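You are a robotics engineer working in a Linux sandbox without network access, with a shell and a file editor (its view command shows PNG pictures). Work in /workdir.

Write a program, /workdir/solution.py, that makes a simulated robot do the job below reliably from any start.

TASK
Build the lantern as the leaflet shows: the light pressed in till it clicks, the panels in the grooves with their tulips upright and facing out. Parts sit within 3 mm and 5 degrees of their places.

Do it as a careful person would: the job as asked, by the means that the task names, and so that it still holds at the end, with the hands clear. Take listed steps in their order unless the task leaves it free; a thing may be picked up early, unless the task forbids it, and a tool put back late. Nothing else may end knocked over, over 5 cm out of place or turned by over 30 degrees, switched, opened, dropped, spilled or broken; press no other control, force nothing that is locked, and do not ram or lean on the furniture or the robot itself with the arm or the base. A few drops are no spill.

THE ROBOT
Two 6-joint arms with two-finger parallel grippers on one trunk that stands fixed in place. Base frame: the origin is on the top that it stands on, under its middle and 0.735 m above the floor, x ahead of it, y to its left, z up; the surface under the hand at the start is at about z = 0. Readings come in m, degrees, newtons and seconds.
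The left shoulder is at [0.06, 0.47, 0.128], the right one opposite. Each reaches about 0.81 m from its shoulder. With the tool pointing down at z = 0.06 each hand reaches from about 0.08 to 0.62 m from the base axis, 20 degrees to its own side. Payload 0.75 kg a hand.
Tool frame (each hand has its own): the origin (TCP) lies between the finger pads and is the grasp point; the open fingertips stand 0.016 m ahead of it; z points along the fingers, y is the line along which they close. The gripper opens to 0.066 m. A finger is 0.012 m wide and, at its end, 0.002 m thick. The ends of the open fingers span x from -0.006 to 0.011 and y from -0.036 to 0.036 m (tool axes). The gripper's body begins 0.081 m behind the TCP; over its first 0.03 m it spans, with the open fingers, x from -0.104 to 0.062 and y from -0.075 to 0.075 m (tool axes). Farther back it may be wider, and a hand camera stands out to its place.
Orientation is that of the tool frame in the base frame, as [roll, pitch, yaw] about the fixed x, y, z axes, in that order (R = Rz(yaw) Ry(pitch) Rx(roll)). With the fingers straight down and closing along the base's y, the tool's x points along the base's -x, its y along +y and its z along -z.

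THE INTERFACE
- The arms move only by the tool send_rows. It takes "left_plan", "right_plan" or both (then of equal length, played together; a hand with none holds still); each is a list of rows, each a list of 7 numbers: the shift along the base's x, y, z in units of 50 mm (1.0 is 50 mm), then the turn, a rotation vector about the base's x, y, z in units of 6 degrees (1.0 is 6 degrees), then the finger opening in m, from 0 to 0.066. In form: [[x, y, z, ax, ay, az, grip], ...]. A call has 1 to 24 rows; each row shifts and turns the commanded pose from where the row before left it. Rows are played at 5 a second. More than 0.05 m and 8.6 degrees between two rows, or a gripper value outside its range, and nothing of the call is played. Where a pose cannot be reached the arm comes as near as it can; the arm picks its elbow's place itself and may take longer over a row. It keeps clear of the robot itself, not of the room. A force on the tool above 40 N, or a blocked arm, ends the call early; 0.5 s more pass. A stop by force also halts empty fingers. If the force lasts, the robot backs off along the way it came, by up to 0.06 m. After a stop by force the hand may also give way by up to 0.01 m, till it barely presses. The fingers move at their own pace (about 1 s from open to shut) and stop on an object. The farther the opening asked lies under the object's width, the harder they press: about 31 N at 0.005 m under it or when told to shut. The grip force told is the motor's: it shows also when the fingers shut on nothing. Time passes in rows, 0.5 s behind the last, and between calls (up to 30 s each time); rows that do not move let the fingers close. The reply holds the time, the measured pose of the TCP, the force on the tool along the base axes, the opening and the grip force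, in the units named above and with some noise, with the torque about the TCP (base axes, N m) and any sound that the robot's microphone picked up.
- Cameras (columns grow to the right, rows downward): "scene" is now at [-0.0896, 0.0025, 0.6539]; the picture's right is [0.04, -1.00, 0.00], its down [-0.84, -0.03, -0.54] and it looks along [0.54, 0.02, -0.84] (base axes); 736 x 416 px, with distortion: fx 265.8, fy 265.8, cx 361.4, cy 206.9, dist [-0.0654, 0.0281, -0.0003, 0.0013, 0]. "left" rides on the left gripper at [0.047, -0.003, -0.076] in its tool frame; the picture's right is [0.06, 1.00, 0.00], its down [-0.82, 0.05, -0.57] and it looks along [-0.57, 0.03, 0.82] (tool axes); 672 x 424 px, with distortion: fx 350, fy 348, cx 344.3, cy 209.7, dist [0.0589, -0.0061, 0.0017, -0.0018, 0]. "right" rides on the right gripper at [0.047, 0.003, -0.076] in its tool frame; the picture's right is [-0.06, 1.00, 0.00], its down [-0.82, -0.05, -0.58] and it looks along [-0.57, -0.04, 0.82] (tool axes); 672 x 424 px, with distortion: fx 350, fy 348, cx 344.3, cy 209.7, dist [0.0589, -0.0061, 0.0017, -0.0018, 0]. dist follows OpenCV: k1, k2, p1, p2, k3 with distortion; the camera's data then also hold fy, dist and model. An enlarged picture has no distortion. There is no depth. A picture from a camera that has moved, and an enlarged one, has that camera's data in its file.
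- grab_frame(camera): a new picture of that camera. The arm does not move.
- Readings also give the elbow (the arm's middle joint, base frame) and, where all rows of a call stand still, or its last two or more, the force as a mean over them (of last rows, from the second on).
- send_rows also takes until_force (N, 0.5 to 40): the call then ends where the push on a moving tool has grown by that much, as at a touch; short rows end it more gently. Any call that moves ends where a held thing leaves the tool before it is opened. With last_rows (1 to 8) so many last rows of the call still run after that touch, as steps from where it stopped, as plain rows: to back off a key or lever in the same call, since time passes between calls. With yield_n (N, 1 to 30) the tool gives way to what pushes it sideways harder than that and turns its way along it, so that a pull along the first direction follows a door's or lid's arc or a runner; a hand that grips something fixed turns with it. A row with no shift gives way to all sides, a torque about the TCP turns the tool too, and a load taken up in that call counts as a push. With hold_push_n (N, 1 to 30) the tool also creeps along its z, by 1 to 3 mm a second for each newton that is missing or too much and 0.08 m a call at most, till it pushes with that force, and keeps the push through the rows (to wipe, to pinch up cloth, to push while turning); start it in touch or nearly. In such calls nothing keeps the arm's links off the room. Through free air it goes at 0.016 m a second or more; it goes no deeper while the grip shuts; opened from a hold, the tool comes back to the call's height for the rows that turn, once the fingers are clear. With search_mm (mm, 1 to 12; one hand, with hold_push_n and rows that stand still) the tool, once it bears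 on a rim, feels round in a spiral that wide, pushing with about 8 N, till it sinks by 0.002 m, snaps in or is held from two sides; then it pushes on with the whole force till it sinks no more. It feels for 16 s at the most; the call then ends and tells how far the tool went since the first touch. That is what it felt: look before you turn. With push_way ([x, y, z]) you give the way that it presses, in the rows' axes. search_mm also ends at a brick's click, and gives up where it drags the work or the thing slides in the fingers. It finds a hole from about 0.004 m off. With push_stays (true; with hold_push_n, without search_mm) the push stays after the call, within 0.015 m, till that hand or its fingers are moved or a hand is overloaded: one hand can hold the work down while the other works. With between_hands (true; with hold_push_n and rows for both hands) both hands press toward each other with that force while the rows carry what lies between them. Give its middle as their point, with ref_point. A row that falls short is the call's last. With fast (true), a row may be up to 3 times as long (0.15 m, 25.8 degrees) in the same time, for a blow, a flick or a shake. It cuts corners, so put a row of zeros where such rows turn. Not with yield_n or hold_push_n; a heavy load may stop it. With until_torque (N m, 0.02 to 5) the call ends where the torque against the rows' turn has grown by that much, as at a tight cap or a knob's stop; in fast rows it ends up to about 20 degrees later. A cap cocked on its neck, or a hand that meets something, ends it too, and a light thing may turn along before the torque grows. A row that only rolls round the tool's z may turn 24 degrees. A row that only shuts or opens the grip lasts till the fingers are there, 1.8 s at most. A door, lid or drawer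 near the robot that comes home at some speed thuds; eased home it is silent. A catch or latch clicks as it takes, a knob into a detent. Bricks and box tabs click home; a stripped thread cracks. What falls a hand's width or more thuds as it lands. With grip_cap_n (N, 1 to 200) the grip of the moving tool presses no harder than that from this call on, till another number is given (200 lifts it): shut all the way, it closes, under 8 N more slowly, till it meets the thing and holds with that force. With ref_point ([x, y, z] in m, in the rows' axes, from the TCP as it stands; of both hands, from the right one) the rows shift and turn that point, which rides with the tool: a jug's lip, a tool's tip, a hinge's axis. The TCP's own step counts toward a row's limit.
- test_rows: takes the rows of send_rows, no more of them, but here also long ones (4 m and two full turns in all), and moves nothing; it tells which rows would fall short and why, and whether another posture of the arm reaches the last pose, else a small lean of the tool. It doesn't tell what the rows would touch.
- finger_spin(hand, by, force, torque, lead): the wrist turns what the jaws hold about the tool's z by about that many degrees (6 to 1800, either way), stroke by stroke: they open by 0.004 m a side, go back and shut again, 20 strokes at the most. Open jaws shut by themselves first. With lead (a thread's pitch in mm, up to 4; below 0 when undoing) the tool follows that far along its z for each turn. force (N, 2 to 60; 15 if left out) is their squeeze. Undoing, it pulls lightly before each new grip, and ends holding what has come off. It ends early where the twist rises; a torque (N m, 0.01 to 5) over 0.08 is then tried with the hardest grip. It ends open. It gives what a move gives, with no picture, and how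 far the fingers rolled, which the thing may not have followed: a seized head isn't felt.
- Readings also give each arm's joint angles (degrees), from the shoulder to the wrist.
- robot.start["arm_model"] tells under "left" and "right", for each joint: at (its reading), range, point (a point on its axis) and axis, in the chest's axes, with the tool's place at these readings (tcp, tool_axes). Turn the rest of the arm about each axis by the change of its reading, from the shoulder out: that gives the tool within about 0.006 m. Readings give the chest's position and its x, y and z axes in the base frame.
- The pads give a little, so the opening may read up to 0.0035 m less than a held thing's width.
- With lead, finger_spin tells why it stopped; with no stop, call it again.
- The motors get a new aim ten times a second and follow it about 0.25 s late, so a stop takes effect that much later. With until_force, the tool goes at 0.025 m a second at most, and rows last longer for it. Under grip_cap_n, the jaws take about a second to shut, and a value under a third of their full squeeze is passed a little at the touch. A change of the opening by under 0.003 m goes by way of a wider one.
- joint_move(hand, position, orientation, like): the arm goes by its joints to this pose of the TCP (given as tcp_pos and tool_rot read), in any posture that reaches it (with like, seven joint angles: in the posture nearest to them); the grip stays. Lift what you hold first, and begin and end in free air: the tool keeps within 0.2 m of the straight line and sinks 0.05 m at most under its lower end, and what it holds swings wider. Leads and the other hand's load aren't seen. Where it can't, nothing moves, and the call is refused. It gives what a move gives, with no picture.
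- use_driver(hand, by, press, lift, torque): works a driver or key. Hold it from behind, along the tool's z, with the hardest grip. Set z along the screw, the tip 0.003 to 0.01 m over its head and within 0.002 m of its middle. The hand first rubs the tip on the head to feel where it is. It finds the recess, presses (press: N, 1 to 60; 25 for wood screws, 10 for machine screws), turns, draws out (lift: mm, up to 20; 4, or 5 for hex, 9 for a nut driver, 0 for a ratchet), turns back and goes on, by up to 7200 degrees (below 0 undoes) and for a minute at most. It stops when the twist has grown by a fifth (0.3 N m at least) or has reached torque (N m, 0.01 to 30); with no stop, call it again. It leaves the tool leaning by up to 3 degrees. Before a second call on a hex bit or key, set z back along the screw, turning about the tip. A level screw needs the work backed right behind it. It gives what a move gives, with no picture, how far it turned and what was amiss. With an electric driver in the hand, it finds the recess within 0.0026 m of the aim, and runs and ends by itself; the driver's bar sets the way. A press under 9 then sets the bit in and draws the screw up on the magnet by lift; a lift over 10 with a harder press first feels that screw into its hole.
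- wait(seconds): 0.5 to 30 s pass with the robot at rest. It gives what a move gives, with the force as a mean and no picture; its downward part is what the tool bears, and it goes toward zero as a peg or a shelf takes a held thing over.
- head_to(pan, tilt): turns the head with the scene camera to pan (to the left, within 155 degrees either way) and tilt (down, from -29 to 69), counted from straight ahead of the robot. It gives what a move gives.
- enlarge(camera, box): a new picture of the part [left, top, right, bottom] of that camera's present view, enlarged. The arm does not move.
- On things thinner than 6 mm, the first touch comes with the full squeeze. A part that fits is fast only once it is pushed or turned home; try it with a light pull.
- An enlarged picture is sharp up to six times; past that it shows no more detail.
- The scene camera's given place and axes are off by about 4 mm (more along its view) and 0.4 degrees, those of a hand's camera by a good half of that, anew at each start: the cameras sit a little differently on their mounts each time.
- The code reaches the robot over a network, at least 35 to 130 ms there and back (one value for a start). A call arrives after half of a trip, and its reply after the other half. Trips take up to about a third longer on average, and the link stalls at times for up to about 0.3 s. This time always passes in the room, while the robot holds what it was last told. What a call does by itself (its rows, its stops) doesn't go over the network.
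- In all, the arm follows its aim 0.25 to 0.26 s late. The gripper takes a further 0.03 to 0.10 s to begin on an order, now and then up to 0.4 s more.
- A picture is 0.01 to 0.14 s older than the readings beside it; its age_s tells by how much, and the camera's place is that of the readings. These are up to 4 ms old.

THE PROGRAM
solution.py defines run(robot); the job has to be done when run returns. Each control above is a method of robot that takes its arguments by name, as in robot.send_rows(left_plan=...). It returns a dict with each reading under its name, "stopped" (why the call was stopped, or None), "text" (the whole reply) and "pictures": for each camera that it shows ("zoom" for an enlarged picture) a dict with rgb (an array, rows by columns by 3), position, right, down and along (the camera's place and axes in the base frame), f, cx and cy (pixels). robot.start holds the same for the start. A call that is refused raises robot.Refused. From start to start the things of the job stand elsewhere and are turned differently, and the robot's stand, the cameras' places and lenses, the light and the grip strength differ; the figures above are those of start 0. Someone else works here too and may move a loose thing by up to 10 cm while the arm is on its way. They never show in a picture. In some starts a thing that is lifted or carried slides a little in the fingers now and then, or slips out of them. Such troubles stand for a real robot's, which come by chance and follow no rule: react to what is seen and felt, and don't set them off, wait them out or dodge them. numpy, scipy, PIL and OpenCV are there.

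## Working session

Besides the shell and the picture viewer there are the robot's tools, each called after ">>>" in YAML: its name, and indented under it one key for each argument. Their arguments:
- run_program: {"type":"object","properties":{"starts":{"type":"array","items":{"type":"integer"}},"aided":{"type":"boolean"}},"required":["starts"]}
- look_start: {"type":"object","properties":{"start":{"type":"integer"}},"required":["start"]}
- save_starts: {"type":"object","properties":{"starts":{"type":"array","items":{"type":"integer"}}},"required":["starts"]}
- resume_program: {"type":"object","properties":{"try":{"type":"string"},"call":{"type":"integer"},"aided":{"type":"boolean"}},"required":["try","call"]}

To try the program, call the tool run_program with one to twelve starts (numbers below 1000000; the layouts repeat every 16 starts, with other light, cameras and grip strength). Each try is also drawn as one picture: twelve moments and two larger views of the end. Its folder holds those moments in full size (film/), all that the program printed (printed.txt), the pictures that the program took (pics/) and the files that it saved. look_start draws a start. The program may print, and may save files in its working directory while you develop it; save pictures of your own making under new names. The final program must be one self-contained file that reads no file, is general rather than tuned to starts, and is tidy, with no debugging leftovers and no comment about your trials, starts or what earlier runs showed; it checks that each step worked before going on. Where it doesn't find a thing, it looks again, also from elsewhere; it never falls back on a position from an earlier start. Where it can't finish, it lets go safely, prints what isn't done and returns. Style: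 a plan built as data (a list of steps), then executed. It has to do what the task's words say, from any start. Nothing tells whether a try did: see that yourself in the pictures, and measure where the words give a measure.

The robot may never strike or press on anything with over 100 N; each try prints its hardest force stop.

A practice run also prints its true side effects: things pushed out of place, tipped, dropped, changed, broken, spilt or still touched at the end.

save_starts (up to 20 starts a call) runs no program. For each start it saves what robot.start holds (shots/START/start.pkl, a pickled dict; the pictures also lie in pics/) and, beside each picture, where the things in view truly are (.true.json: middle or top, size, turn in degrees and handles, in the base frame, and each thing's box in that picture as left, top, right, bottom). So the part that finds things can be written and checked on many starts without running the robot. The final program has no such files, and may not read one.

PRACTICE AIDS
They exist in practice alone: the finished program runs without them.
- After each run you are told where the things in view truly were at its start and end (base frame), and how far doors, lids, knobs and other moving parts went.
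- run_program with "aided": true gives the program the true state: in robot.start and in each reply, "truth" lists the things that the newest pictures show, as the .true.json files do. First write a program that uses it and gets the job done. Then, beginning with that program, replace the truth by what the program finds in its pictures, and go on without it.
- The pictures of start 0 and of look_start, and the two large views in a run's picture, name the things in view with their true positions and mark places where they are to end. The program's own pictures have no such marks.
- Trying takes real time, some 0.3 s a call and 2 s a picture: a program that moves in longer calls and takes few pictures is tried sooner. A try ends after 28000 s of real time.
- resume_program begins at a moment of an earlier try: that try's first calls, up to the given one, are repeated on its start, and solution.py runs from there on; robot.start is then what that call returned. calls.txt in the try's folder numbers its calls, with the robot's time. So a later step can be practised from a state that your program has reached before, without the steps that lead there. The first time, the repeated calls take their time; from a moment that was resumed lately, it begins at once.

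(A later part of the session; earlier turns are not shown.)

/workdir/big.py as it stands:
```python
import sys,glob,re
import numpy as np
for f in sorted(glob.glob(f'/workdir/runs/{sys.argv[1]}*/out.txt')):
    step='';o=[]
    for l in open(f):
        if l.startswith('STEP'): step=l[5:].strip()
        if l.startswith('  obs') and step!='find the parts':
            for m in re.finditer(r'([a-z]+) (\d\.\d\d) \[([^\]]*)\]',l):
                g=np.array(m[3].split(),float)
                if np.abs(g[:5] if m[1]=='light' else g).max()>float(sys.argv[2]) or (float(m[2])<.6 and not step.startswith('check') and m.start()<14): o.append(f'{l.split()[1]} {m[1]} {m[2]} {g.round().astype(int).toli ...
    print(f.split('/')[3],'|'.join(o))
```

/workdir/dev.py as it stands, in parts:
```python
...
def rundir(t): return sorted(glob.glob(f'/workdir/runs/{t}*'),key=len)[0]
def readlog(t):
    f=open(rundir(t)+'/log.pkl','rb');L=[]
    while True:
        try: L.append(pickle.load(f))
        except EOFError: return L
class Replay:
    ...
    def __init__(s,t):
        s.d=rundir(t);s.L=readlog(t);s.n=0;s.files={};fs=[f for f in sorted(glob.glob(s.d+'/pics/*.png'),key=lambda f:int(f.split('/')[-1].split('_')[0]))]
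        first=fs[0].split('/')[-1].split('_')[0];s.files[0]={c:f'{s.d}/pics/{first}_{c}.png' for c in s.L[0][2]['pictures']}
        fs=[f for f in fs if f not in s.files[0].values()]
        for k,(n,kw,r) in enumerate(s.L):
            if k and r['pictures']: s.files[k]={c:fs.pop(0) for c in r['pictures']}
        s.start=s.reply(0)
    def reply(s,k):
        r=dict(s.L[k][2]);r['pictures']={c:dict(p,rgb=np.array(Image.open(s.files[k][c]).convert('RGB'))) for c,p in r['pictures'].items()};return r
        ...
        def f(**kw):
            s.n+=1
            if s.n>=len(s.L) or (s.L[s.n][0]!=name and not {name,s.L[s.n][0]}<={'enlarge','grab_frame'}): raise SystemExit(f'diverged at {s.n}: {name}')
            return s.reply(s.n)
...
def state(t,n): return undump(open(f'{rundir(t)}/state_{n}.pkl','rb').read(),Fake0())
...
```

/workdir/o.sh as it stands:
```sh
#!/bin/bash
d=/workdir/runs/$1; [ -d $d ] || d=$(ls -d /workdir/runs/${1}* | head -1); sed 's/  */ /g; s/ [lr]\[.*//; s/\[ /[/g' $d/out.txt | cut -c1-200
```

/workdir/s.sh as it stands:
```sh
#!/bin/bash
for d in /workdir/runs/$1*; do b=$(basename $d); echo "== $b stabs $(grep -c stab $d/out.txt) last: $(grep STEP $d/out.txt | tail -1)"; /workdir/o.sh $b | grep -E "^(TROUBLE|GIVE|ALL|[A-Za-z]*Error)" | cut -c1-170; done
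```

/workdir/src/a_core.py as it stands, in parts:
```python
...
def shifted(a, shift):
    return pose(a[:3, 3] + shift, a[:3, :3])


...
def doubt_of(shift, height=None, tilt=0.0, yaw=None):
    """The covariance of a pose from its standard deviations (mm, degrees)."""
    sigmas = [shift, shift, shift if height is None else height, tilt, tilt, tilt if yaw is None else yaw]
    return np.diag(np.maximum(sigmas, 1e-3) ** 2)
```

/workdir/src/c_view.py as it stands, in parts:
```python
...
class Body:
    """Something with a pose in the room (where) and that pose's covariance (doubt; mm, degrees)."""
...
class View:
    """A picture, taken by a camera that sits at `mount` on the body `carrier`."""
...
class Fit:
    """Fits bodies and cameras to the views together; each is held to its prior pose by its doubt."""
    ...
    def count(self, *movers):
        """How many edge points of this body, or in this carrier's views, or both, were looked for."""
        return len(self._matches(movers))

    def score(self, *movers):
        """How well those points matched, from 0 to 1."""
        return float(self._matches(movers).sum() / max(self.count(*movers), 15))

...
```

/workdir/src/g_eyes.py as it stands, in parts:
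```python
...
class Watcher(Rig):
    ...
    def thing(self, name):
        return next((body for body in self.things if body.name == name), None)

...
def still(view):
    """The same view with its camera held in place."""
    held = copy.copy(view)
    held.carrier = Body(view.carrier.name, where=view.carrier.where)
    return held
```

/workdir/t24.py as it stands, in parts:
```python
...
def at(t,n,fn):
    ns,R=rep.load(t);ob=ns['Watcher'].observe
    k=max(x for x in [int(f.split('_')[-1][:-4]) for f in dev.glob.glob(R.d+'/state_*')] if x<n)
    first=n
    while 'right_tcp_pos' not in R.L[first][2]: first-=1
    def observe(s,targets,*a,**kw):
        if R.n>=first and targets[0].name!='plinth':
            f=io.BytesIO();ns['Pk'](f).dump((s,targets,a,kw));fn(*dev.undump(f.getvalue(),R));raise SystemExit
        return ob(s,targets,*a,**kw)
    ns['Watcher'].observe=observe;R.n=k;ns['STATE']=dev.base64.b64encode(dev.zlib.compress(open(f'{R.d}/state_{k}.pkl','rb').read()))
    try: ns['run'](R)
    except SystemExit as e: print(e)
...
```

>>> run_program:
  starts: [97,113,98,99,100,102,104,108]

```text
start 97: the program ran to its end; ended at 1055 s after 653 calls; force stops 0; side effects: none; picture: runs/026_start97/film.png
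truly, at the start (base frame, m): lantern plinth middle [0.216, -0.025, 0.014], turned -90.0 degrees; grooved post middle [0.161, 0.351, 0.089], turned 0.0 degrees; tulip panel middle [0.164, -0.245, 0.073], turned -90.0 degrees; grooved post middle [0.161, 0.287, 0.089], turned 0.0 degrees; tulip panel middle [0.234, -0.245, 0.073], turned -90.0 degrees; grooved post middle [0.161, 0.223, 0.089], turned 180.0 degrees; tulip panel middle [0.304, -0.245, 0.073], turned -90.0 degrees; grooved post middle [0.161, 0.159, 0.089], turned -90.0 degrees; tulip panel middle [0.374, -0.245, 0.073], turned -90.0 degrees; top frame middle [0.311, 0.255, 0.026], turned -90.0 degrees; lantern lid middle [0.338, -0.457, 0.025], turned 66.0 degrees; puck light middle [0.149, -0.358, 0.023], turned 121.0 degrees; lantern leaflet middle [0.526, 0.065, 0.133], turned -91.0 degrees; post board middle [0.266, 0.255, 0.013], turned -90.0 degrees; panel board middle [0.266, -0.305, 0.013], turned -90.0 degrees
truly, at the end (base frame, m): lantern plinth middle [0.216, -0.025, 0.014], turned -90.0 degrees; grooved post middle [0.271, 0.03, 0.092], turned -180.0 degrees; grooved post middle [0.271, -0.08, 0.092], turned 90.0 degrees; tulip panel middle [0.161, -0.025, 0.092], turned -90.0 degrees; grooved post middle [0.161, 0.03, 0.092], turned -90.0 degrees; grooved post middle [0.161, -0.08, 0.092], turned 0.0 degrees; tulip panel middle [0.216, 0.031, 0.092], turned 180.0 degrees; top frame middle [0.216, -0.025, 0.163], turned 0.0 degrees; lantern lid middle [0.217, -0.024, 0.178], turned -180.0 degrees; panel board middle [0.266, -0.305, 0.013], turned -90.0 degrees; post board middle [0.266, 0.255, 0.013], turned -90.0 degrees
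set the frame on the pegs: the left arm was stopped: stopped in row 9 (left hand): the held thing left the tool; the commanded pose is now the measured one

start 113: the program ran to its end; ended at 1096 s after 683 calls; force stops 0; side effects: none; picture: runs/026_start113/film.png
truly, at the start (base frame, m): lantern plinth middle [0.216, -0.025, 0.014], turned -90.0 degrees; grooved post middle [0.161, 0.351, 0.089], turned 0.0 degrees; tulip panel middle [0.164, -0.245, 0.073], turned -90.0 degrees; grooved post middle [0.161, 0.287, 0.089], turned 0.0 degrees; tulip panel middle [0.234, -0.245, 0.073], turned -90.0 degrees; grooved post middle [0.161, 0.223, 0.089], turned -180.0 degrees; tulip panel middle [0.304, -0.245, 0.073], turned -90.0 degrees; grooved post middle [0.161, 0.159, 0.089], turned -90.0 degrees; tulip panel middle [0.374, -0.245, 0.073], turned -90.0 degrees; top frame middle [0.311, 0.255, 0.026], turned -90.0 degrees; lantern lid middle [0.338, -0.457, 0.025], turned 66.0 degrees; puck light middle [0.149, -0.358, 0.023], turned 121.0 degrees; post board middle [0.266, 0.255, 0.013], turned -90.0 degrees; lantern leaflet middle [0.526, 0.065, 0.133], turned -91.0 degrees; panel board middle [0.266, -0.305, 0.013], turned -90.0 degrees
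truly, at the end (base frame, m): lantern plinth middle [0.216, -0.024, 0.014], turned -90.0 degrees; grooved post middle [0.161, 0.03, 0.092], turned -90.0 degrees; grooved post middle [0.271, 0.031, 0.092], turned -180.0 degrees; tulip panel middle [0.161, -0.026, 0.092], turned -90.0 degrees; grooved post middle [0.161, -0.08, 0.092], turned 0.0 degrees; grooved post middle [0.271, -0.08, 0.092], turned 90.0 degrees; tulip panel middle [0.216, 0.03, 0.092], turned -180.0 degrees; top frame middle [0.216, -0.025, 0.163], turned 0.0 degrees; lantern lid middle [0.216, -0.025, 0.178], turned 180.0 degrees; panel board middle [0.266, -0.305, 0.013], turned -90.0 degrees; post board middle [0.266, 0.255, 0.013], turned -90.0 degrees
lay the light in its recess: the right arm has no free way

start 98: the program ran to its end; ended at 874 s after 541 calls; force stops 0; side effects: none; picture: runs/026_start98/film.png
truly, at the start (base frame, m): lantern plinth middle [0.316, -0.075, 0.014], turned -90.0 degrees; grooved post middle [0.261, 0.301, 0.089], turned 0.0 degrees; tulip panel middle [0.264, -0.295, 0.073], turned -90.0 degrees; grooved post middle [0.261, 0.237, 0.089], turned 0.0 degrees; tulip panel middle [0.334, -0.295, 0.073], turned -90.0 degrees; grooved post middle [0.261, 0.173, 0.089], turned -180.0 degrees; tulip panel middle [0.404, -0.295, 0.073], turned -90.0 degrees; grooved post middle [0.261, 0.109, 0.089], turned -90.0 degrees; tulip panel middle [0.474, -0.295, 0.073], turned -90.0 degrees; top frame middle [0.411, 0.205, 0.026], turned -90.0 degrees; lantern lid middle [0.3, -0.497, 0.026], turned 12.0 degrees; puck light middle [0.445, -0.531, 0.014], turned -11.0 degrees; post board middle [0.366, 0.205, 0.013], turned -90.0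 degrees; panel board middle [0.366, -0.355, 0.013], turned -90.0 degrees; lantern leaflet middle [0.632, -0.072, 0.133], turned -91.0 degrees
truly, at the end (base frame, m): lantern plinth middle [0.316, -0.075, 0.014], turned -90.0 degrees; grooved post middle [0.371, -0.13, 0.092], turned 90.0 degrees; tulip panel middle [0.262, -0.075, 0.092], turned -90.0 degrees; grooved post middle [0.261, -0.13, 0.092], turned 0.0 degrees; tulip panel middle [0.317, -0.02, 0.092], turned 180.0 degrees; grooved post middle [0.371, -0.02, 0.092], turned 180.0 degrees; grooved post middle [0.261, -0.02, 0.092], turned -90.0 degrees; tulip panel middle [0.316, -0.13, 0.092], turned 0.0 degrees; top frame middle [0.316, -0.075, 0.163], turned -90.0 degrees; lantern lid middle [0.317, -0.074, 0.178], turned 90.0 degrees; panel board middle [0.366, -0.355, 0.013], turned -90.0 degrees; post board middle [0.366, 0.205, 0.013], turned -90.0 degrees

start 99: the program ran to its end; ended at 923 s after 576 calls; force stops 0; side effects: none; picture: runs/026_start99/film.png
truly, at the start (base frame, m): lantern plinth middle [0.316, -0.075, 0.014], turned -90.0 degrees; grooved post middle [0.261, 0.301, 0.089], turned 0.0 degrees; tulip panel middle [0.262, -0.307, 0.073], turned -94.0 degrees; grooved post middle [0.261, 0.237, 0.089], turned 0.0 degrees; tulip panel middle [0.332, -0.312, 0.073], turned -94.0 degrees; grooved post middle [0.261, 0.173, 0.089], turned -180.0 degrees; tulip panel middle [0.402, -0.317, 0.073], turned -94.0 degrees; grooved post middle [0.261, 0.109, 0.089], turned -90.0 degrees; tulip panel middle [0.471, -0.322, 0.073], turned -94.0 degrees; top frame middle [0.411, 0.205, 0.026], turned -90.0 degrees; lantern lid middle [0.495, -0.472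, 0.027], turned -132.0 degrees; puck light middle [0.307, -0.455, 0.023], turned 41.0 degrees; post board middle [0.366, 0.205, 0.013], turned -90.0 degrees; panel board middle [0.36, -0.374, 0.013], turned -94.0 degrees; lantern leaflet middle [0.632, -0.057, 0.133], turned -89.0 degrees
truly, at the end (base frame, m): lantern plinth middle [0.316, -0.075, 0.014], turned -90.0 degrees; grooved post middle [0.371, -0.13, 0.092], turned 89.0 degrees; tulip panel middle [0.26, -0.076, 0.092], turned -90.0 degrees; grooved post middle [0.261, -0.13, 0.092], turned 0.0 degrees; tulip panel middle [0.315, -0.019, 0.092], turned -180.0 degrees; grooved post middle [0.371, -0.02, 0.092], turned -180.0 degrees; grooved post middle [0.261, -0.02, 0.092], turned -90.0 degrees; tulip panel middle [0.316, -0.129, 0.092], turned 0.0 degrees; top frame middle [0.316, -0.075, 0.163], turned -90.0 degrees; lantern lid middle [0.316, -0.074, 0.178], turned -90.0 degrees; panel board middle [0.36, -0.374, 0.013], turned -94.0 degrees; post board middle [0.366, 0.205, 0.013], turned -90.0 degrees
lay the light in its recess: the right arm was stopped: stopped in row 5 (right hand): the held thing left the tool; the commanded pose is now the measured one

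start 100: the program ran to its end; ended at 864 s after 571 calls; force stops 0; side effects: none; picture: runs/026_start100/film.png
truly, at the start (base frame, m): lantern plinth middle [0.316, -0.075, 0.014], turned -90.0 degrees; grooved post middle [0.261, 0.301, 0.089], turned 0.0 degrees; tulip panel middle [0.264, -0.295, 0.073], turned -90.0 degrees; grooved post middle [0.261, 0.237, 0.089], turned 0.0 degrees; tulip panel middle [0.334, -0.295, 0.073], turned -90.0 degrees; grooved post middle [0.261, 0.173, 0.089], turned 180.0 degrees; tulip panel middle [0.404, -0.295, 0.073], turned -90.0 degrees; grooved post middle [0.261, 0.109, 0.089], turned -90.0 degrees; tulip panel middle [0.474, -0.295, 0.073], turned -90.0 degrees; top frame middle [0.411, 0.205, 0.026], turned -90.0 degrees; lantern lid middle [0.522, -0.439, 0.026], turned 49.0 degrees; puck light middle [0.206, -0.458, 0.02], turned 25.0 degrees; post board middle [0.366, 0.205, 0.013], turned -90.0 degrees; panel board middle [0.366, -0.355, 0.013], turned -90.0 degrees; lantern leaflet middle [0.63, -0.07, 0.133], turned -91.0 degrees
truly, at the end (base frame, m): lantern plinth middle [0.316, -0.075, 0.014], turned -90.0 degrees; grooved post middle [0.371, -0.13, 0.092], turned 90.0 degrees; tulip panel middle [0.261, -0.075, 0.092], turned -90.0 degrees; grooved post middle [0.261, -0.13, 0.092], turned 0.0 degrees; tulip panel middle [0.316, -0.02, 0.092], turned -180.0 degrees; grooved post middle [0.371, -0.02, 0.092], turned -180.0 degrees; grooved post middle [0.261, -0.02, 0.092], turned -90.0 degrees; tulip panel middle [0.315, -0.13, 0.092], turned 0.0 degrees; top frame middle [0.316, -0.075, 0.163], turned -90.0 degrees; lantern lid middle [0.317, -0.075, 0.178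], turned 90.0 degrees; panel board middle [0.366, -0.355, 0.013], turned -90.0 degrees; post board middle [0.366, 0.205, 0.013], turned -90.0 degrees

start 102: the program ran to its end; ended at 1051 s after 660 calls; force stops 0; side effects: none; picture: runs/026_start102/film.png
truly, at the start (base frame, m): lantern plinth middle [0.316, 0.025, 0.014], turned -90.0 degrees; grooved post middle [0.261, 0.401, 0.089], turned 0.0 degrees; tulip panel middle [0.264, -0.195, 0.073], turned -90.0 degrees; grooved post middle [0.261, 0.337, 0.089], turned 0.0 degrees; tulip panel middle [0.334, -0.195, 0.073], turned -90.0 degrees; grooved post middle [0.261, 0.273, 0.089], turned 180.0 degrees; tulip panel middle [0.404, -0.195, 0.073], turned -90.0 degrees; grooved post middle [0.261, 0.209, 0.089], turned -90.0 degrees; tulip panel middle [0.474, -0.195, 0.073], turned -90.0 degrees; top frame middle [0.411, 0.305, 0.026], turned -90.0 degrees; lantern lid middle [0.527, -0.338, 0.025], turned 151.0 degrees; puck light middle [0.29, -0.384, 0.023], turned 165.0 degrees; post board middle [0.366, 0.305, 0.013], turned -90.0 degrees; panel board middle [0.366, -0.255, 0.013], turned -90.0 degrees; lantern leaflet middle [0.627, 0.031, 0.133], turned -89.0 degrees
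truly, at the end (base frame, m): lantern plinth middle [0.316, 0.025, 0.014], turned -90.0 degrees; grooved post middle [0.371, -0.03, 0.092], turned 90.0 degrees; tulip panel middle [0.316, 0.08, 0.092], turned 180.0 degrees; grooved post middle [0.261, -0.03, 0.092], turned 0.0 degrees; tulip panel middle [0.26, 0.025, 0.092], turned -90.0 degrees; grooved post middle [0.261, 0.08, 0.092], turned -90.0 degrees; grooved post middle [0.371, 0.08, 0.092], turned -180.0 degrees; top frame middle [0.316, 0.025, 0.163], turned -90.0 degrees; lantern lid middle [0.316, 0.026, 0.178], turned 180.0 degrees; post board middle [0.366, 0.305, 0.013], turned -90.0 degrees; panel board middle [0.366, -0.27, 0.013], turned -89.0 degrees
slide in the far panel: the panel is no longer where it was

start 104: the program ran to its end; ended at 948 s after 598 calls; force stops 0; side effects: none; picture: runs/026_start104/film.png
truly, at the start (base frame, m): lantern plinth middle [0.316, 0.025, 0.014], turned -90.0 degrees; grooved post middle [0.261, 0.401, 0.089], turned 0.0 degrees; tulip panel middle [0.26, -0.211, 0.073], turned -89.0 degrees; grooved post middle [0.261, 0.337, 0.089], turned 0.0 degrees; tulip panel middle [0.33, -0.21, 0.073], turned -89.0 degrees; grooved post middle [0.261, 0.273, 0.089], turned 180.0 degrees; tulip panel middle [0.4, -0.209, 0.073], turned -89.0 degrees; grooved post middle [0.261, 0.209, 0.089], turned -90.0 degrees; tulip panel middle [0.47, -0.208, 0.073], turned -89.0 degrees; top frame middle [0.411, 0.305, 0.026], turned -90.0 degrees; lantern lid middle [0.388, -0.34, 0.027], turned -65.0 degrees; post board middle [0.366, 0.305, 0.013], turned -90.0 degrees; panel board middle [0.363, -0.27, 0.013], turned -89.0 degrees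; lantern leaflet middle [0.63, 0.03, 0.133], turned -89.0 degrees
truly, at the end (base frame, m): lantern plinth middle [0.316, 0.025, 0.014], turned -90.0 degrees; grooved post middle [0.371, -0.03, 0.092], turned 90.0 degrees; grooved post middle [0.261, -0.03, 0.092], turned 0.0 degrees; tulip panel middle [0.316, 0.08, 0.092], turned 180.0 degrees; grooved post middle [0.261, 0.08, 0.092], turned -90.0 degrees; tulip panel middle [0.261, 0.026, 0.092], turned -90.0 degrees; grooved post middle [0.371, 0.08, 0.092], turned -180.0 degrees; top frame middle [0.315, 0.025, 0.163], turned -90.0 degrees; lantern lid middle [0.316, 0.026, 0.178], turned 0.0 degrees; post board middle [0.366, 0.305, 0.013], turned -90.0 degrees; panel board middle [0.363, -0.27, 0.013], turned -89.0 degrees

start 108: the program ran to its end; ended at 943 s after 620 calls; force stops 0; side effects: none; picture: runs/026_start108/film.png
truly, at the start (base frame, m): lantern plinth middle [0.316, -0.025, 0.014], turned -90.0 degrees; grooved post middle [0.261, 0.351, 0.089], turned 0.0 degrees; tulip panel middle [0.26, -0.259, 0.073], turned -88.0 degrees; grooved post middle [0.261, 0.287, 0.089], turned 0.0 degrees; tulip panel middle [0.33, -0.256, 0.073], turned -88.0 degrees; grooved post middle [0.261, 0.223, 0.089], turned 180.0 degrees; tulip panel middle [0.4, -0.254, 0.073], turned -88.0 degrees; grooved post middle [0.261, 0.159, 0.089], turned -90.0 degrees; tulip panel middle [0.47, -0.252, 0.073], turned -88.0 degrees; top frame middle [0.411, 0.255, 0.026], turned -90.0 degrees; lantern lid middle [0.472, -0.402, 0.027], turned 134.0 degrees; puck light middle [0.214, -0.401, 0.021], turned -131.0 degrees; post board middle [0.366, 0.255, 0.013], turned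 -90.0 degrees; panel board middle [0.364, -0.315, 0.013], turned -88.0 degrees; lantern leaflet middle [0.632, -0.05, 0.133], turned -91.0 degrees
truly, at the end (base frame, m): lantern plinth middle [0.316, -0.025, 0.014], turned -90.0 degrees; grooved post middle [0.371, -0.08, 0.092], turned 89.0 degrees; tulip panel middle [0.261, -0.024, 0.092], turned -90.0 degrees; grooved post middle [0.261, -0.08, 0.092], turned 0.0 degrees; grooved post middle [0.261, 0.03, 0.092], turned -90.0 degrees; tulip panel middle [0.317, 0.03, 0.092], turned 180.0 degrees; grooved post middle [0.371, 0.03, 0.092], turned -180.0 degrees; tulip panel middle [0.316, -0.079, 0.092], turned 0.0 degrees; top frame middle [0.316, -0.024, 0.163], turned 0.0 degrees; lantern lid middle [0.317, -0.024, 0.178], turned -180.0 degrees; panel board middle [0.364, -0.315, 0.013], turned -88.0 degrees; post board middle [0.366, 0.255, 0.013], turned -90.0 degrees
```

```bash
cd /workdir; ./s.sh 026; python3 big.py 026 3.5 | cut -c1-260; cp -r src old/src_026
```

```text
== 026_start100 stabs 14 last: STEP check the lantern
ALL DONE
== 026_start102 stabs 14 last: STEP check the lantern
TROUBLE 387 slide in the far panel the panel is no longer where it was
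ALL DONE
== 026_start104 stabs 12 last: STEP check the lantern
ALL DONE
== 026_start108 stabs 14 last: STEP check the lantern
ALL DONE
== 026_start113 stabs 13 last: STEP check the lantern
TROUBLE 80 lay the light in its recess the right arm has no free way
ALL DONE
== 026_start97 stabs 13 last: STEP check the lantern
TROUBLE 551 set the frame on the pegs the left arm was stopped: stopped in row 9 (left hand): the held thing left the tool; the commanded pose is now the measured one
ALL DONE
== 026_start98 stabs 12 last: STEP check the lantern
ALL DONE
== 026_start99 stabs 12 last: STEP check the lantern
TROUBLE 57 lay the light in its recess the right arm was stopped: stopped in row 5 (right hand): the held thing left the tool; the commanded pose is now the measured one
ALL DONE
026_start100 124 post 0.85 [2 -5 -10 -6 -1 1]|206 post 0.90 [1 -2 -4 -1 -1 0]|371 panel 0.82 [0 5 -3 3 0 0]|545 lid 0.84 [0 0 -7 0 0 0]
026_start102 301 panel 0.82 [5 -2 -6 0 -1 -1]|310 panel 0.81 [6 -3 0 0 0 0]|387 panel 0.66 [0 -14 -10 7 1 2]|392 board 0.63 [-2 -15 0 0 0 0]|393 panel 0.94 [3 11 9 -7 1 -1]|397 panel 0.85 [-2 2 5 -1 -1 -1]|409 lid 0.88 [2 -11 0 1 0 2]|596 frame 0.87 [0 0 -10 0
026_start104 535 frame 0.92 [0 1 -5 0 1 0]
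026_start108 210 post 0.89 [1 0 -10 1 0 0]|313 panel 0.86 [0 4 -4 2 0 0]|363 panel 0.78 [6 0 -6 0 -3 0]|412 panel 0.87 [1 4 -3 2 0 0]
026_start113 113 panel 0.00 [0 0 0 0 0 0]|192 post 0.84 [1 1 6 0 0 1]
026_start97 317 panel 0.83 [1 -1 -6 0 0 0]
026_start98 465 frame 0.92 [0 -1 -6 0 0 0]
026_start99 368 panel 0.79 [0 2 -6 1 0 0]
```

View /workdir/runs/026_start97/film.png

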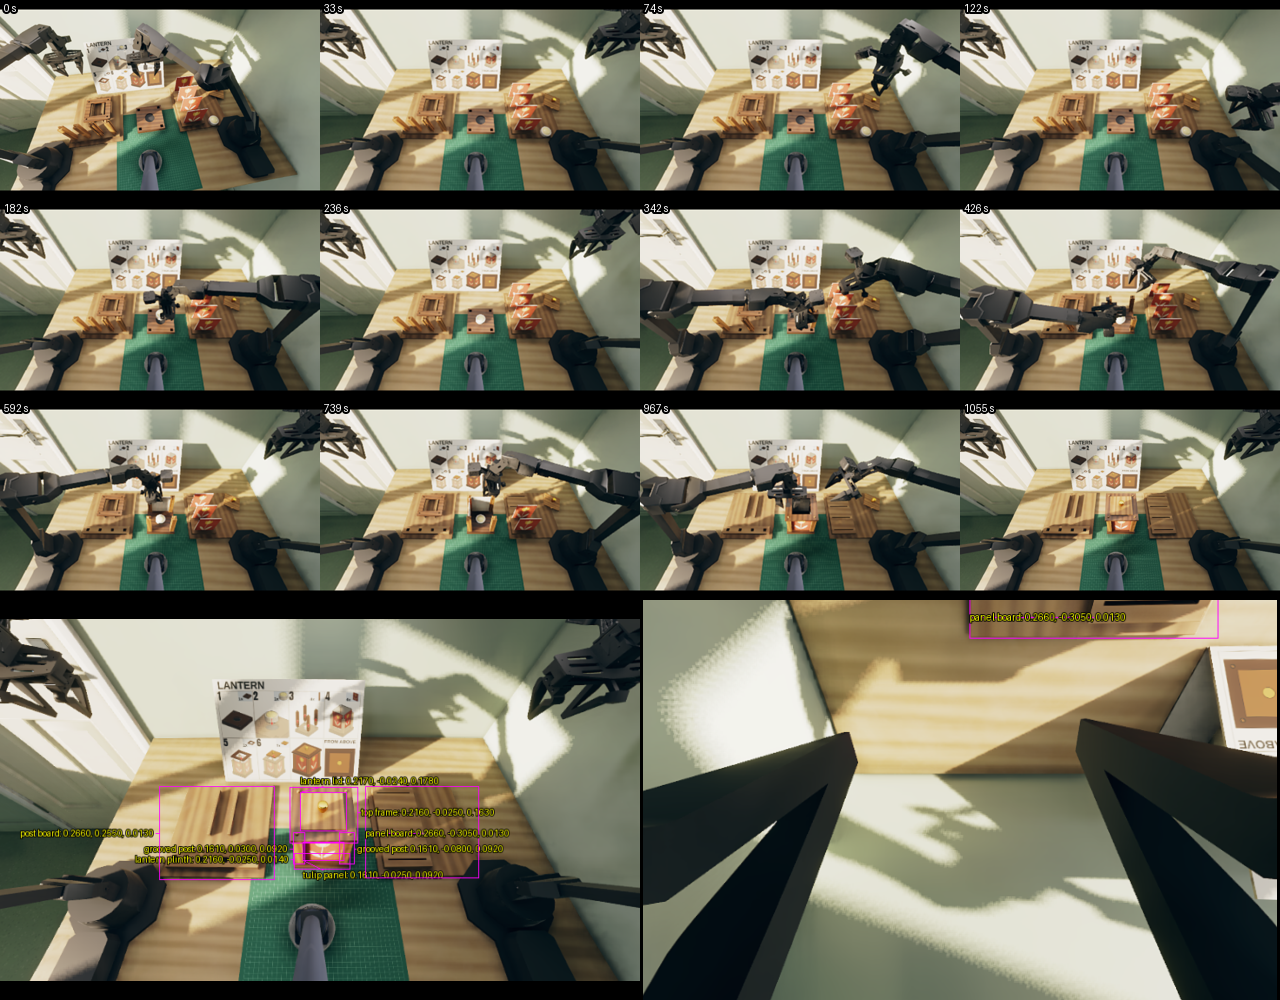

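```bash
cd /workdir && ./o.sh 026_start102 | sed -n '/STEP slide in the left/,/STEP slide in the near/p' | cut -c1-130 | grep -v -E "push|state"; echo; ./o.sh 026_start113 | sed -n '/STEP lay the light/,/STEP press/p' | cut -c1-130
```

```text
STEP slide in the left panel
take panel right 4.1 [64. 24. 87. -21. 109. 148.] [51. 26. 79. 37. 42. -65.]
 obs 294 panel 0.88 [0. -1.4 -1.5 -0.2 1. -0.1]
 trim 296 [0.3 1.1 -0.6] -> [-0.2 0.1 0.6] [-0.2 -0.1 0.1] 1
 obs 301 panel 0.82 [4.7 -1.6 -5.5 -0.3 -0.6 -0.6]
 obs 307 plinth 0.78 [-0. -0.1 -0. 0. 0. -0. ] 0.2s
 obs 310 panel 0.81 [5.5 -3. -0.5 0.4 -0.4 0.4] post 0.83 [-0.1 -0. 0.1 -0. -0.1 0.1] post 0.80 [-0.1 0.2 -0.1 0.1 0. 0.1]
 trim 311 [2.7 0.7 -1.5] -> [-0.5 -0.5 -0.3] [-0.1 0.3 0.3] 2
 obs 317 panel 0.82 [-0.2 0.2 0.1 -0. -0. -0. ] post 0.83 [0. -0.1 -0. -0.1 0. 0.2] post 0.79 [-0. -0.3 0. -0.1 -0. -0.1]
 obs 321 panel 0.81 [-0.2 -0.2 0.1 -0.1 -0. 0.1] post 0.82 [0.1 -0.1 -0.1 -0. -0.1 0.1] post 0.80 [-0. -0.1 -0.1 -0.1 -0. -0.1]
 stab [0.4 -0.3 -8.2 -0.7 0.7 0.1] [-8.3 -9.5 -5.6]
 obs 334 panel 0.79 [-0.5 -0.1 0.3 0.2 -0.1 0.2]
 DONE [-0.2 -0.3 0.3 0.2 -0.2 0.2] heard: snap
take panel left 2.36 [49. 23. 78. 21. 59. -50.] [68. 15. 91. -32. 67. 79.]
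 obs 339 panel 0.94 [-0.1 -0.3 0.1 -0.1 0.1 -0.1]
 trim 341 [1.6 0.7 -1.5] -> [-0.1 -0.1 1. ] [-0.1 0.5 -0.1] 2
 obs 348 panel 0.82 [-1.4 -0.7 -0.6 -0.2 0.2 0.3]
 obs 352 plinth 0.79 [0.2 0.3 0. 0. 0. -0.1] 0.2s
 obs 356 panel 0.71 [-0.3 0.4 0.6 0.2 0.2 -0.1] post 0.85 [0.2 0.1 0.1 -0. -0.1 0.1] post 0.89 [-0. 0.1 -0.2 -0.1 0.1 -0.1]
 trim 357 [-0.2 -0.7 -0.3] -> [-0.2 -0.7 -0.3] [0. 0.2 -0.2] 0
 obs 362 panel 0.78 [0.1 -0.4 -0.2 -0.1 0. -0. ] post 0.85 [0.1 0.1 -0. 0. -0. 0.3] post 0.91 [-0.1 -0.1 0. 0.1 0. -0. ]
 obs 368 panel 0.82 [-0.4 0.5 0. -0. 0.1 0.1] post 0.89 [0.1 0. 0. 0.1 -0. 0.1] post 0.89 [0. -0. 0.1 0.2 -0. -0.1]
 stab [-0. -0.9 -6.5 0.2 0.5 -0.1] [-1.3 3.7 -0.8]
 obs 380 panel 0.94 [0.4 0.3 0.3 -0. 0. -0.1]
 DONE [0.1 0.4 0.3 -0. -0. -0.1] heard: snap
STEP slide in the far panel
take panel right 4.1 [57. 31. 75. -26. 110. 141.] [51. 27. 79. 37. 42. -65.]
 obs 387 panel 0.66 [0.4 -14.5 -9.7 6.8 1.4 1.9]
TROUBLE 387 slide in the far panel the panel is no longer where it was
 obs 390 plinth 0.78 [-0.1 0. -0. -0. -0. 0.1] 0.2s
 obs 391 post board 0.56 [0. 0.1 -0. -0. -0. -0.1] 0.5s
 obs 392 panel board 0.63 [-1.9 -14.7 -0. 0. 0. 0.4] 0.5s
 obs 393 panel 0.94 [2.9 11.3 8.6 -6.7 0.9 -0.6] 0.6s
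 obs 397 panel 0.85 [-1.9 1.7 5.4 -0.6 -1.2 -0.6]
 obs 398 panel 0.93 [2.1 -0.7 1.7 -0.2 2.3 1.3] 0.3s
 obs 402 panel 0.76 [-2.2 1.7 0.1 0.8 0.9 -0. ]
 obs 403 panel 0.84 [1.7 -0.8 1.9 -0.8 0.9 0.1] 0.4s
 obs 407 panel 0.86 [0.1 1.4 -1.9 0.9 1. 1. ]
 obs 408 frame 0.95 [0.1 0.1 -0.1 -0. -0. -0. ] 0.3s
 obs 409 lid 0.88 [2.4 -11.1 -0.5 0.6 0.1 2.5] 0.5s
 obs 413 lid 0.86 [-0.2 -0.1 -0.1 -0.4 0.1 0.1]
take panel right 4.12 [49. 38. 62. -31. 112. 128.] [52. 26. 79. 37. 42. -64.]
 obs 418 panel 0.85 [0.1 -0. -0.3 -0. -0.2 -0.3]
 trim 420 [0.5 0.5 -0.6] -> [0.5 0.5 -0.6] [-0. -0. 0.2] 0
 obs 424 panel 0.82 [0.5 -1.1 -0.3 -0.7 -0.2 0.1]
 obs 429 plinth 0.81 [0.3 -0.1 0. -0. -0. 0.1] 0.3s
 obs 432 panel 0.84 [0.8 -1.4 -0. -0.1 -0.2 -0. ] post 0.84 [0.2 0.1 0. 0.2 0. -0. ] post 0.80 [-0. 0.2 0.1 -0.1 -0.1 -0.3]
 trim 433 [2.6 -0.7 -0.3] -> [-0.4 -0.9 0.6] [0. 0.5 0.1] 5
 obs 442 panel 0.81 [0.1 0.5 0.3 0. 0. -0.1] post 0.83 [0.1 -0.3 0. -0.1 -0.1 -0.1] post 0.83 [0. -0.2 0. 0. -0. -0.5]
 obs 446 panel 0.84 [-0.3 -0.6 0.2 -0.2 0.1 0. ] post 0.83 [0.2 -0.2 0.1 -0.1 0.1 -0. ] post 0.84 [0.1 -0.1 -0. -0.1 0.2 -0.1]
 stab [0.7 -0.8 -5. -0.5 0.6 0.1] [-2.1 -0.9 1.6]
 obs 461 panel 0.78 [0.7 0.2 0.5 -0. -0. 0. ]
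 DONE [0.5 0. 0.5 -0. -0. -0. ] heard: snap
STEP slide in the near panel

STEP lay the light in its recess
take light right 5.62 [63. -17. 149. -9. 62. 152.] [67. 20. 99. 11. 46. -35.]
 obs 74 light 0.82 [0.1 -0.1 0.3 -0.2 -0.5 -0. ]
 trim 76 [0.1 0.4 -0.1] -> [0.1 0.4 -0.1] [0.1 0.1 0.1] 0
 obs 80 light 0.77 [0.6 0.1 0.3 -0. -0. -0. ]
TROUBLE 80 lay the light in its recess the right arm has no free way
state 80 320 MB
 obs 84 plinth 0.92 [-0.2 -0.2 0. -0. -0. -0. ] 0.2s
 obs 85 post board 0.68 [2.7 -0.1 -0. -0. 0. -0.2] 0.5s
 obs 86 panel board 0.66 [-0.4 0.1 -0. -0. -0. 0.1] 0.6s
 obs 87 post 0.76 [-0.5 0.9 -0. -0. 0. 0. ] 0.2s
 obs 88 post 0.91 [-1.4 0.8 -1.6 0.2 -0.2 0. ] 0.5s
 obs 93 post 0.87 [0.3 0.4 -1.7 -0.1 0.3 0.3]
 obs 94 post 0.89 [-2.1 0.9 -2.5 0. 0.2 -0. ] 0.5s
 obs 98 post 0.77 [0.5 0.7 -0.5 0.1 -0.1 0.1]
 obs 99 post 0.91 [-2.2 0.9 -2.2 -0.2 0.2 0.3] 0.4s
 obs 103 post 0.79 [0.1 0.4 1.5 0.5 -0.2 0. ]
 obs 104 panel 0.97 [0.3 -0.8 3.1 0. 0.5 -0.2] 0.2s
 obs 110 panel 0.99 [0.8 -0.8 -0.8 -0.1 -0.2 -0.2]
 obs 111 panel 0.91 [-0.4 0.3 -0.7 0.3 0.3 0.3] 0.2s
 obs 112 panel 0.79 [-0. 0. 0.1 0.3 -0. 0.4] 0.2s
 obs 113 panel 0.00 [0. 0. 0. 0. 0. 0.] 0.1s
 obs 120 panel 0.95 [0.7 -0.2 -0.2 0.2 -0.3 0.1]
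 obs 121 frame 0.95 [-2.3 0.4 -0.3 0. -0.1 0.1] 0.3s
 obs 126 frame 0.90 [0.4 0.3 -0.7 -0. 0.2 0.1]
 obs 127 lid 0.92 [0.1 -0.3 -0.3 -0.1 0.1 -0. ] 0.2s
 obs 129 light 0.73 [0.1 -0.4 -1.2 0.4 0.8 -0. ]
 obs 134 plinth 0.92 [-0.5 -0.4 -0. -0. -0. 0. ] 0.2s
 obs 138 light 0.77 [0.7 -0.7 0.5 0.3 0.6 0. ]
 trim 139 [0.1 -1.9 -0.5] -> [0.1 -0.1 -0.1] [0.3 0.2 0.3] 1
 obs 144 light 0.73 [-0.3 0.1 0.3 -0.6 -0.2 -0. ]
 obs 148 light 0.71 [-0.2 0.1 -0.1 0.3 -0.1 0. ]
 stab [0.1 -0.1 -1.9 -0. 0. -0.1] [-2.5 -5.4 7.5]
 obs 156 light 0.74 [0.1 -0.2 0.2 -0.2 -0.1 0. ]
 DONE [0. -0.3 0.2 -0.2 -0.2 0. ] 
state 156 320 MB
STEP press the light in
```

```bash
cd /workdir && cat > t26.py <<'E'
from dev import *
t=sys.argv[1];L=readlog(t)
for k in range(int(sys.argv[2]),int(sys.argv[3])):
    name,kw,r=L[k]
    if name!='send_rows': continue
    s='left' if 'left_plan' in kw else 'right'
    if len(sys.argv)>4 and s[0]!=sys.argv[4]: continue
    print(k,s[0],len(kw[s+'_plan']),r['t'],r[s+'_tcp_pos'],r[s+'_opening'],r[s+'_force'],r['stopped'] or '',*[l for l in r['text'].splitlines() if l.startswith('heard')])
E
python3 t26.py 026_start102 283 387 r; ls runs/026_start102/o*.jpg | sed 's/.*\/o//; s/.jpg//' | tr '\n' ' ' | cut -c1-600
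```

```text
290 r 24 499.4 [0.2661, -0.1695, 0.1579] 0.0224 [-4.6, -8.5, -0.7] 
291 r 1 500.2 [0.266, -0.1696, 0.1589] 0.0224 [-0.5, -0.7, -0.3] 
295 r 5 503.0 [0.2713, -0.1795, 0.144] 0.0224 [2.4, 6.3, 0.4] 
296 r 7 505.0 [0.2703, -0.197, 0.1265] 0.0224 [0.5, 1.4, -0.3] 
297 r 3 506.3 [0.2699, -0.198, 0.1277] 0.0224 [-0.9, -0.9, -1.1] 
298 r 2 507.5 [0.2697, -0.198, 0.1278] 0.0019 [-1.2, -1.8, -0.4] 
299 r 10 510.1 [0.2696, -0.1987, 0.1592] 0.0019 [0.4, 1.5, -2.8] 
302 r 4 513.4 [0.2698, -0.1995, 0.1811] 0.0019 [-0.2, -0.1, -3.5] 
303 r 24 519.6 [0.2967, -0.0666, 0.4437] 0.0019 [0.7, 2.3, -1.0] 
304 r 24 525.0 [0.3763, 0.0411, 0.3297] 0.0019 [-5.4, -7.7, -4.8] 
305 r 2 526.0 [0.3757, 0.041, 0.3299] 0.0019 [1.3, 2.1, 0.9] 
311 r 9 535.3 [0.3667, 0.0433, 0.2991] 0.0019 [1.7, 1.4, -1.1] 
312 r 3 536.6 [0.3646, 0.0428, 0.3034] 0.0019 [-0.4, 0.2, -1.7] 
313 r 3 537.8 [0.3642, 0.0423, 0.3002] 0.0019 [-4.9, -4.2, -4.9] 
318 r 9 542.6 [0.369, 0.0473, 0.276] 0.0019 [-8.3, -9.5, -5.6] 
322 r 7 546.3 [0.3678, 0.0457, 0.2505] 0.0019 [9.6, 12.0, 3.4] 
323 r 7 548.4 [0.3677, 0.0453, 0.2259] 0.0019 [7.4, 8.9, 2.7] 
324 r 7 550.4 [0.3662, 0.0447, 0.2009] 0.0019 [0.7, 1.4, 2.2] 
325 r 7 552.4 [0.366, 0.0446, 0.177] 0.0019 [1.1, 1.3, 2.7] 
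326 r 7 554.5 [0.3654, 0.0446, 0.1541] 0.0019 [-3.2, -3.3, 3.4] 
327 r 1 555.3 [0.3647, 0.0442, 0.1544] 0.0019 [-2.9, -4.8, -3.3] 
328 r 2 556.5 [0.3651, 0.0447, 0.155] 0.0218 [0.9, 1.3, 0.5] 
329 r 8 558.9 [0.3667, 0.0174, 0.183] 0.0218 [2.8, 4.0, -0.3] 
335 r 21 567.9 [0.3119, -0.448, 0.3704] 0.0659 [1.1, 0.3, -1.2] 
351 r 22 599.8 [0.3792, -0.0181, 0.2102] 0.0659 [1.8, 1.2, 0.8] 
383 r 24 645.9 [0.3341, -0.1074, 0.1741] 0.0218 [-0.1, -2.1, 2.0] 
384 r 18 650.1 [0.3317, -0.1628, 0.1623] 0.0218 [-2.9, -0.9, 4.4] 
016 017 018 027 028 037 038 042 046 051 057 062 067 076 081 089 090 101 106 112 117 120 129 135 145 150 157 164 171 176 179 189 194 202 207 214 218 221 227 233 241 248 255 262 265 274 279 287 294 301 307 310 317 321 334 339 348 352 356 362 368 380 387 390 391 392 393 397 398 402 403 407 408 409 413 418 424 429 432 442 446 461 466 473 478 482 493 499 511 516 526 530 534 540 546 557 562 575 580 587 592 596 602 607 615 620 628 633 637 644 649 655 659 660 
```

```bash
cd /workdir && cat mont.py | head -20; cat > t27.py <<'E'
from dev import *
t='026_start102';R=Replay(t)
rig=state(t,sorted(int(f.split('_')[-1][:-4]) for f in glob.glob(rundir(t)+'/state_*'))[0])
b=rig.thing('panel board');w=b.where
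for k in sorted(R.files):
    if k<280 or k>393: continue
    name,kw,r=R.L[k]
    cam=kw.get('camera')
    if cam!='scene': continue
    v=View(list(R.reply(k)['pictures'].values())[0],rig.head)
    o=[]
    for sh in ([0,0,0],[0,-.015,0]):
        c=Body('b',b.shape,shifted(w,sh),doubt_of(.5,0,0,.5));f=Fit([still(v)],[c],[]);o.append((round(f.score(c),2),f.count(c)))
    print(k,o,end=' | ')
E
python3 t27.py
```

```text
import sys
from PIL import Image, ImageDraw
def mont(files,out,cols=2,scale=1.0,crop=None):
    ims=[Image.open(f).convert('RGB') for f in files]
    if crop: ims=[i.crop(crop) for i in ims]
    ims=[i.resize((int(i.width*scale),int(i.height*scale)),Image.LANCZOS) for i in ims]
    w=max(i.width for i in ims);h=max(i.height for i in ims)
    im=Image.new('RGB',(w*cols,h*((len(ims)+cols-1)//cols)))
    for k,i in enumerate(ims):
        ImageDraw.Draw(i).text((3,3),files[k].split('/')[-1],fill=(0,255,255))
        im.paste(i,((k%cols)*w,(k//cols)*h))
    im.save(out)
if __name__=='__main__':
    cols=int(sys.argv[1]);scale=float(sys.argv[2]);a=sys.argv[3:]
    crop=None
    if a[0].startswith('crop='): crop=tuple(map(int,a[0][5:].split(',')));a=a[1:]
    mont(a,'/workdir/pics/m.png',cols,scale,crop)
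284 [(0.0, 0), (0.0, 0)] | 292 [(0.53, 162), (0.4, 162)] | 300 [(0.67, 131), (0.43, 132)] | 307 [(0.5, 40), (0.21, 5)] | 308 [(0.59, 44), (0.4, 39)] | 314 [(0.0, 0), (0.0, 0)] | 319 [(0.0, 0), (0.0, 0)] | 330 [(0.0, 0), (0.0, 0)] | 337 [(0.0, 0), (0.0, 0)] | 347 [(0.32, 6), (0.09, 4)] | 352 [(0.58, 47), (0.28, 7)] | 353 [(0.68, 106), (0.45, 101)] | 358 [(0.0, 0), (0.0, 0)] | 364 [(0.0, 0), (0.0, 0)] | 377 [(0.0, 0), (0.0, 0)] | 385 [(0.31, 107), (0.51, 107)] | 390 [(0.24, 46), (0.57, 9)] | 391 [(0.0, 0), (0.0, 0)] | 392 [(0.4, 367), (0.56, 364)] | 393 [(0.37, 76), (0.52, 107)] | 
```

View /workdir/runs/026_start102/o387.jpg

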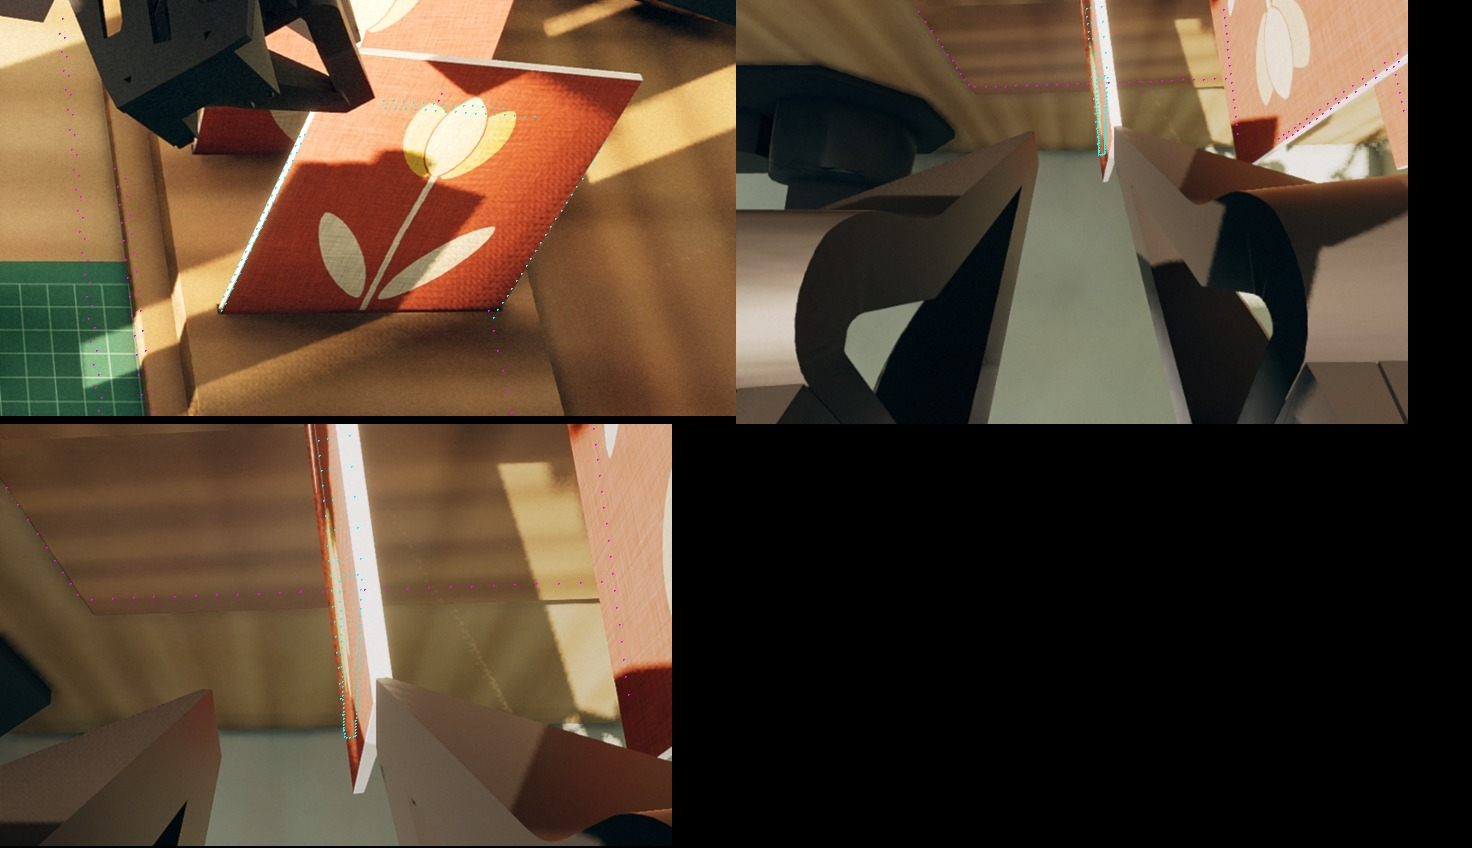

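```bash
cd /workdir && cat rep.py; ls runs/026_start102 | grep -v "^o[0-9]" | tr '\n' ' '; grep -E "^ *38[2-5]" runs/026_start102/calls.txt | cut -c1-200; ls runs/026_start102/film
```

```text
# replay a run's own solution.py offline: ns,R=load('012'); patch; ns['run'](R)
import dev,os
def load(t,current=False):
    R=dev.Replay(t);ns={'__name__':'sol'};src=open(R.d+'/solution.py').read()
    exec(compile(src,R.d+'/solution.py','exec'),ns);ns['P']=lambda *a:None;ns['check']=lambda rig:None
    return ns,R
calls.txt film film.png log.pkl out.txt pics printed.txt solution.py state_101.pkl state_157.pkl state_202.pkl state_241.pkl state_287.pkl state_380.pkl state_387.pkl state_46.pkl state_461.pkl state_511.pkl state_575.pkl state_615.pkl state_655.pkl state_660.pkl state_89.pkl 382 640.0 s send_rows
383 645.9 s send_rows
384 650.1 s send_rows
385 650.2 s enlarge
00_0s.png
01_41s.png
02_70s.png
03_141s.png
04_179s.png
05_254s.png
06_323s.png
07_458s.png
08_578s.png
09_804s.png
10_940s.png
11_1051s.png
```

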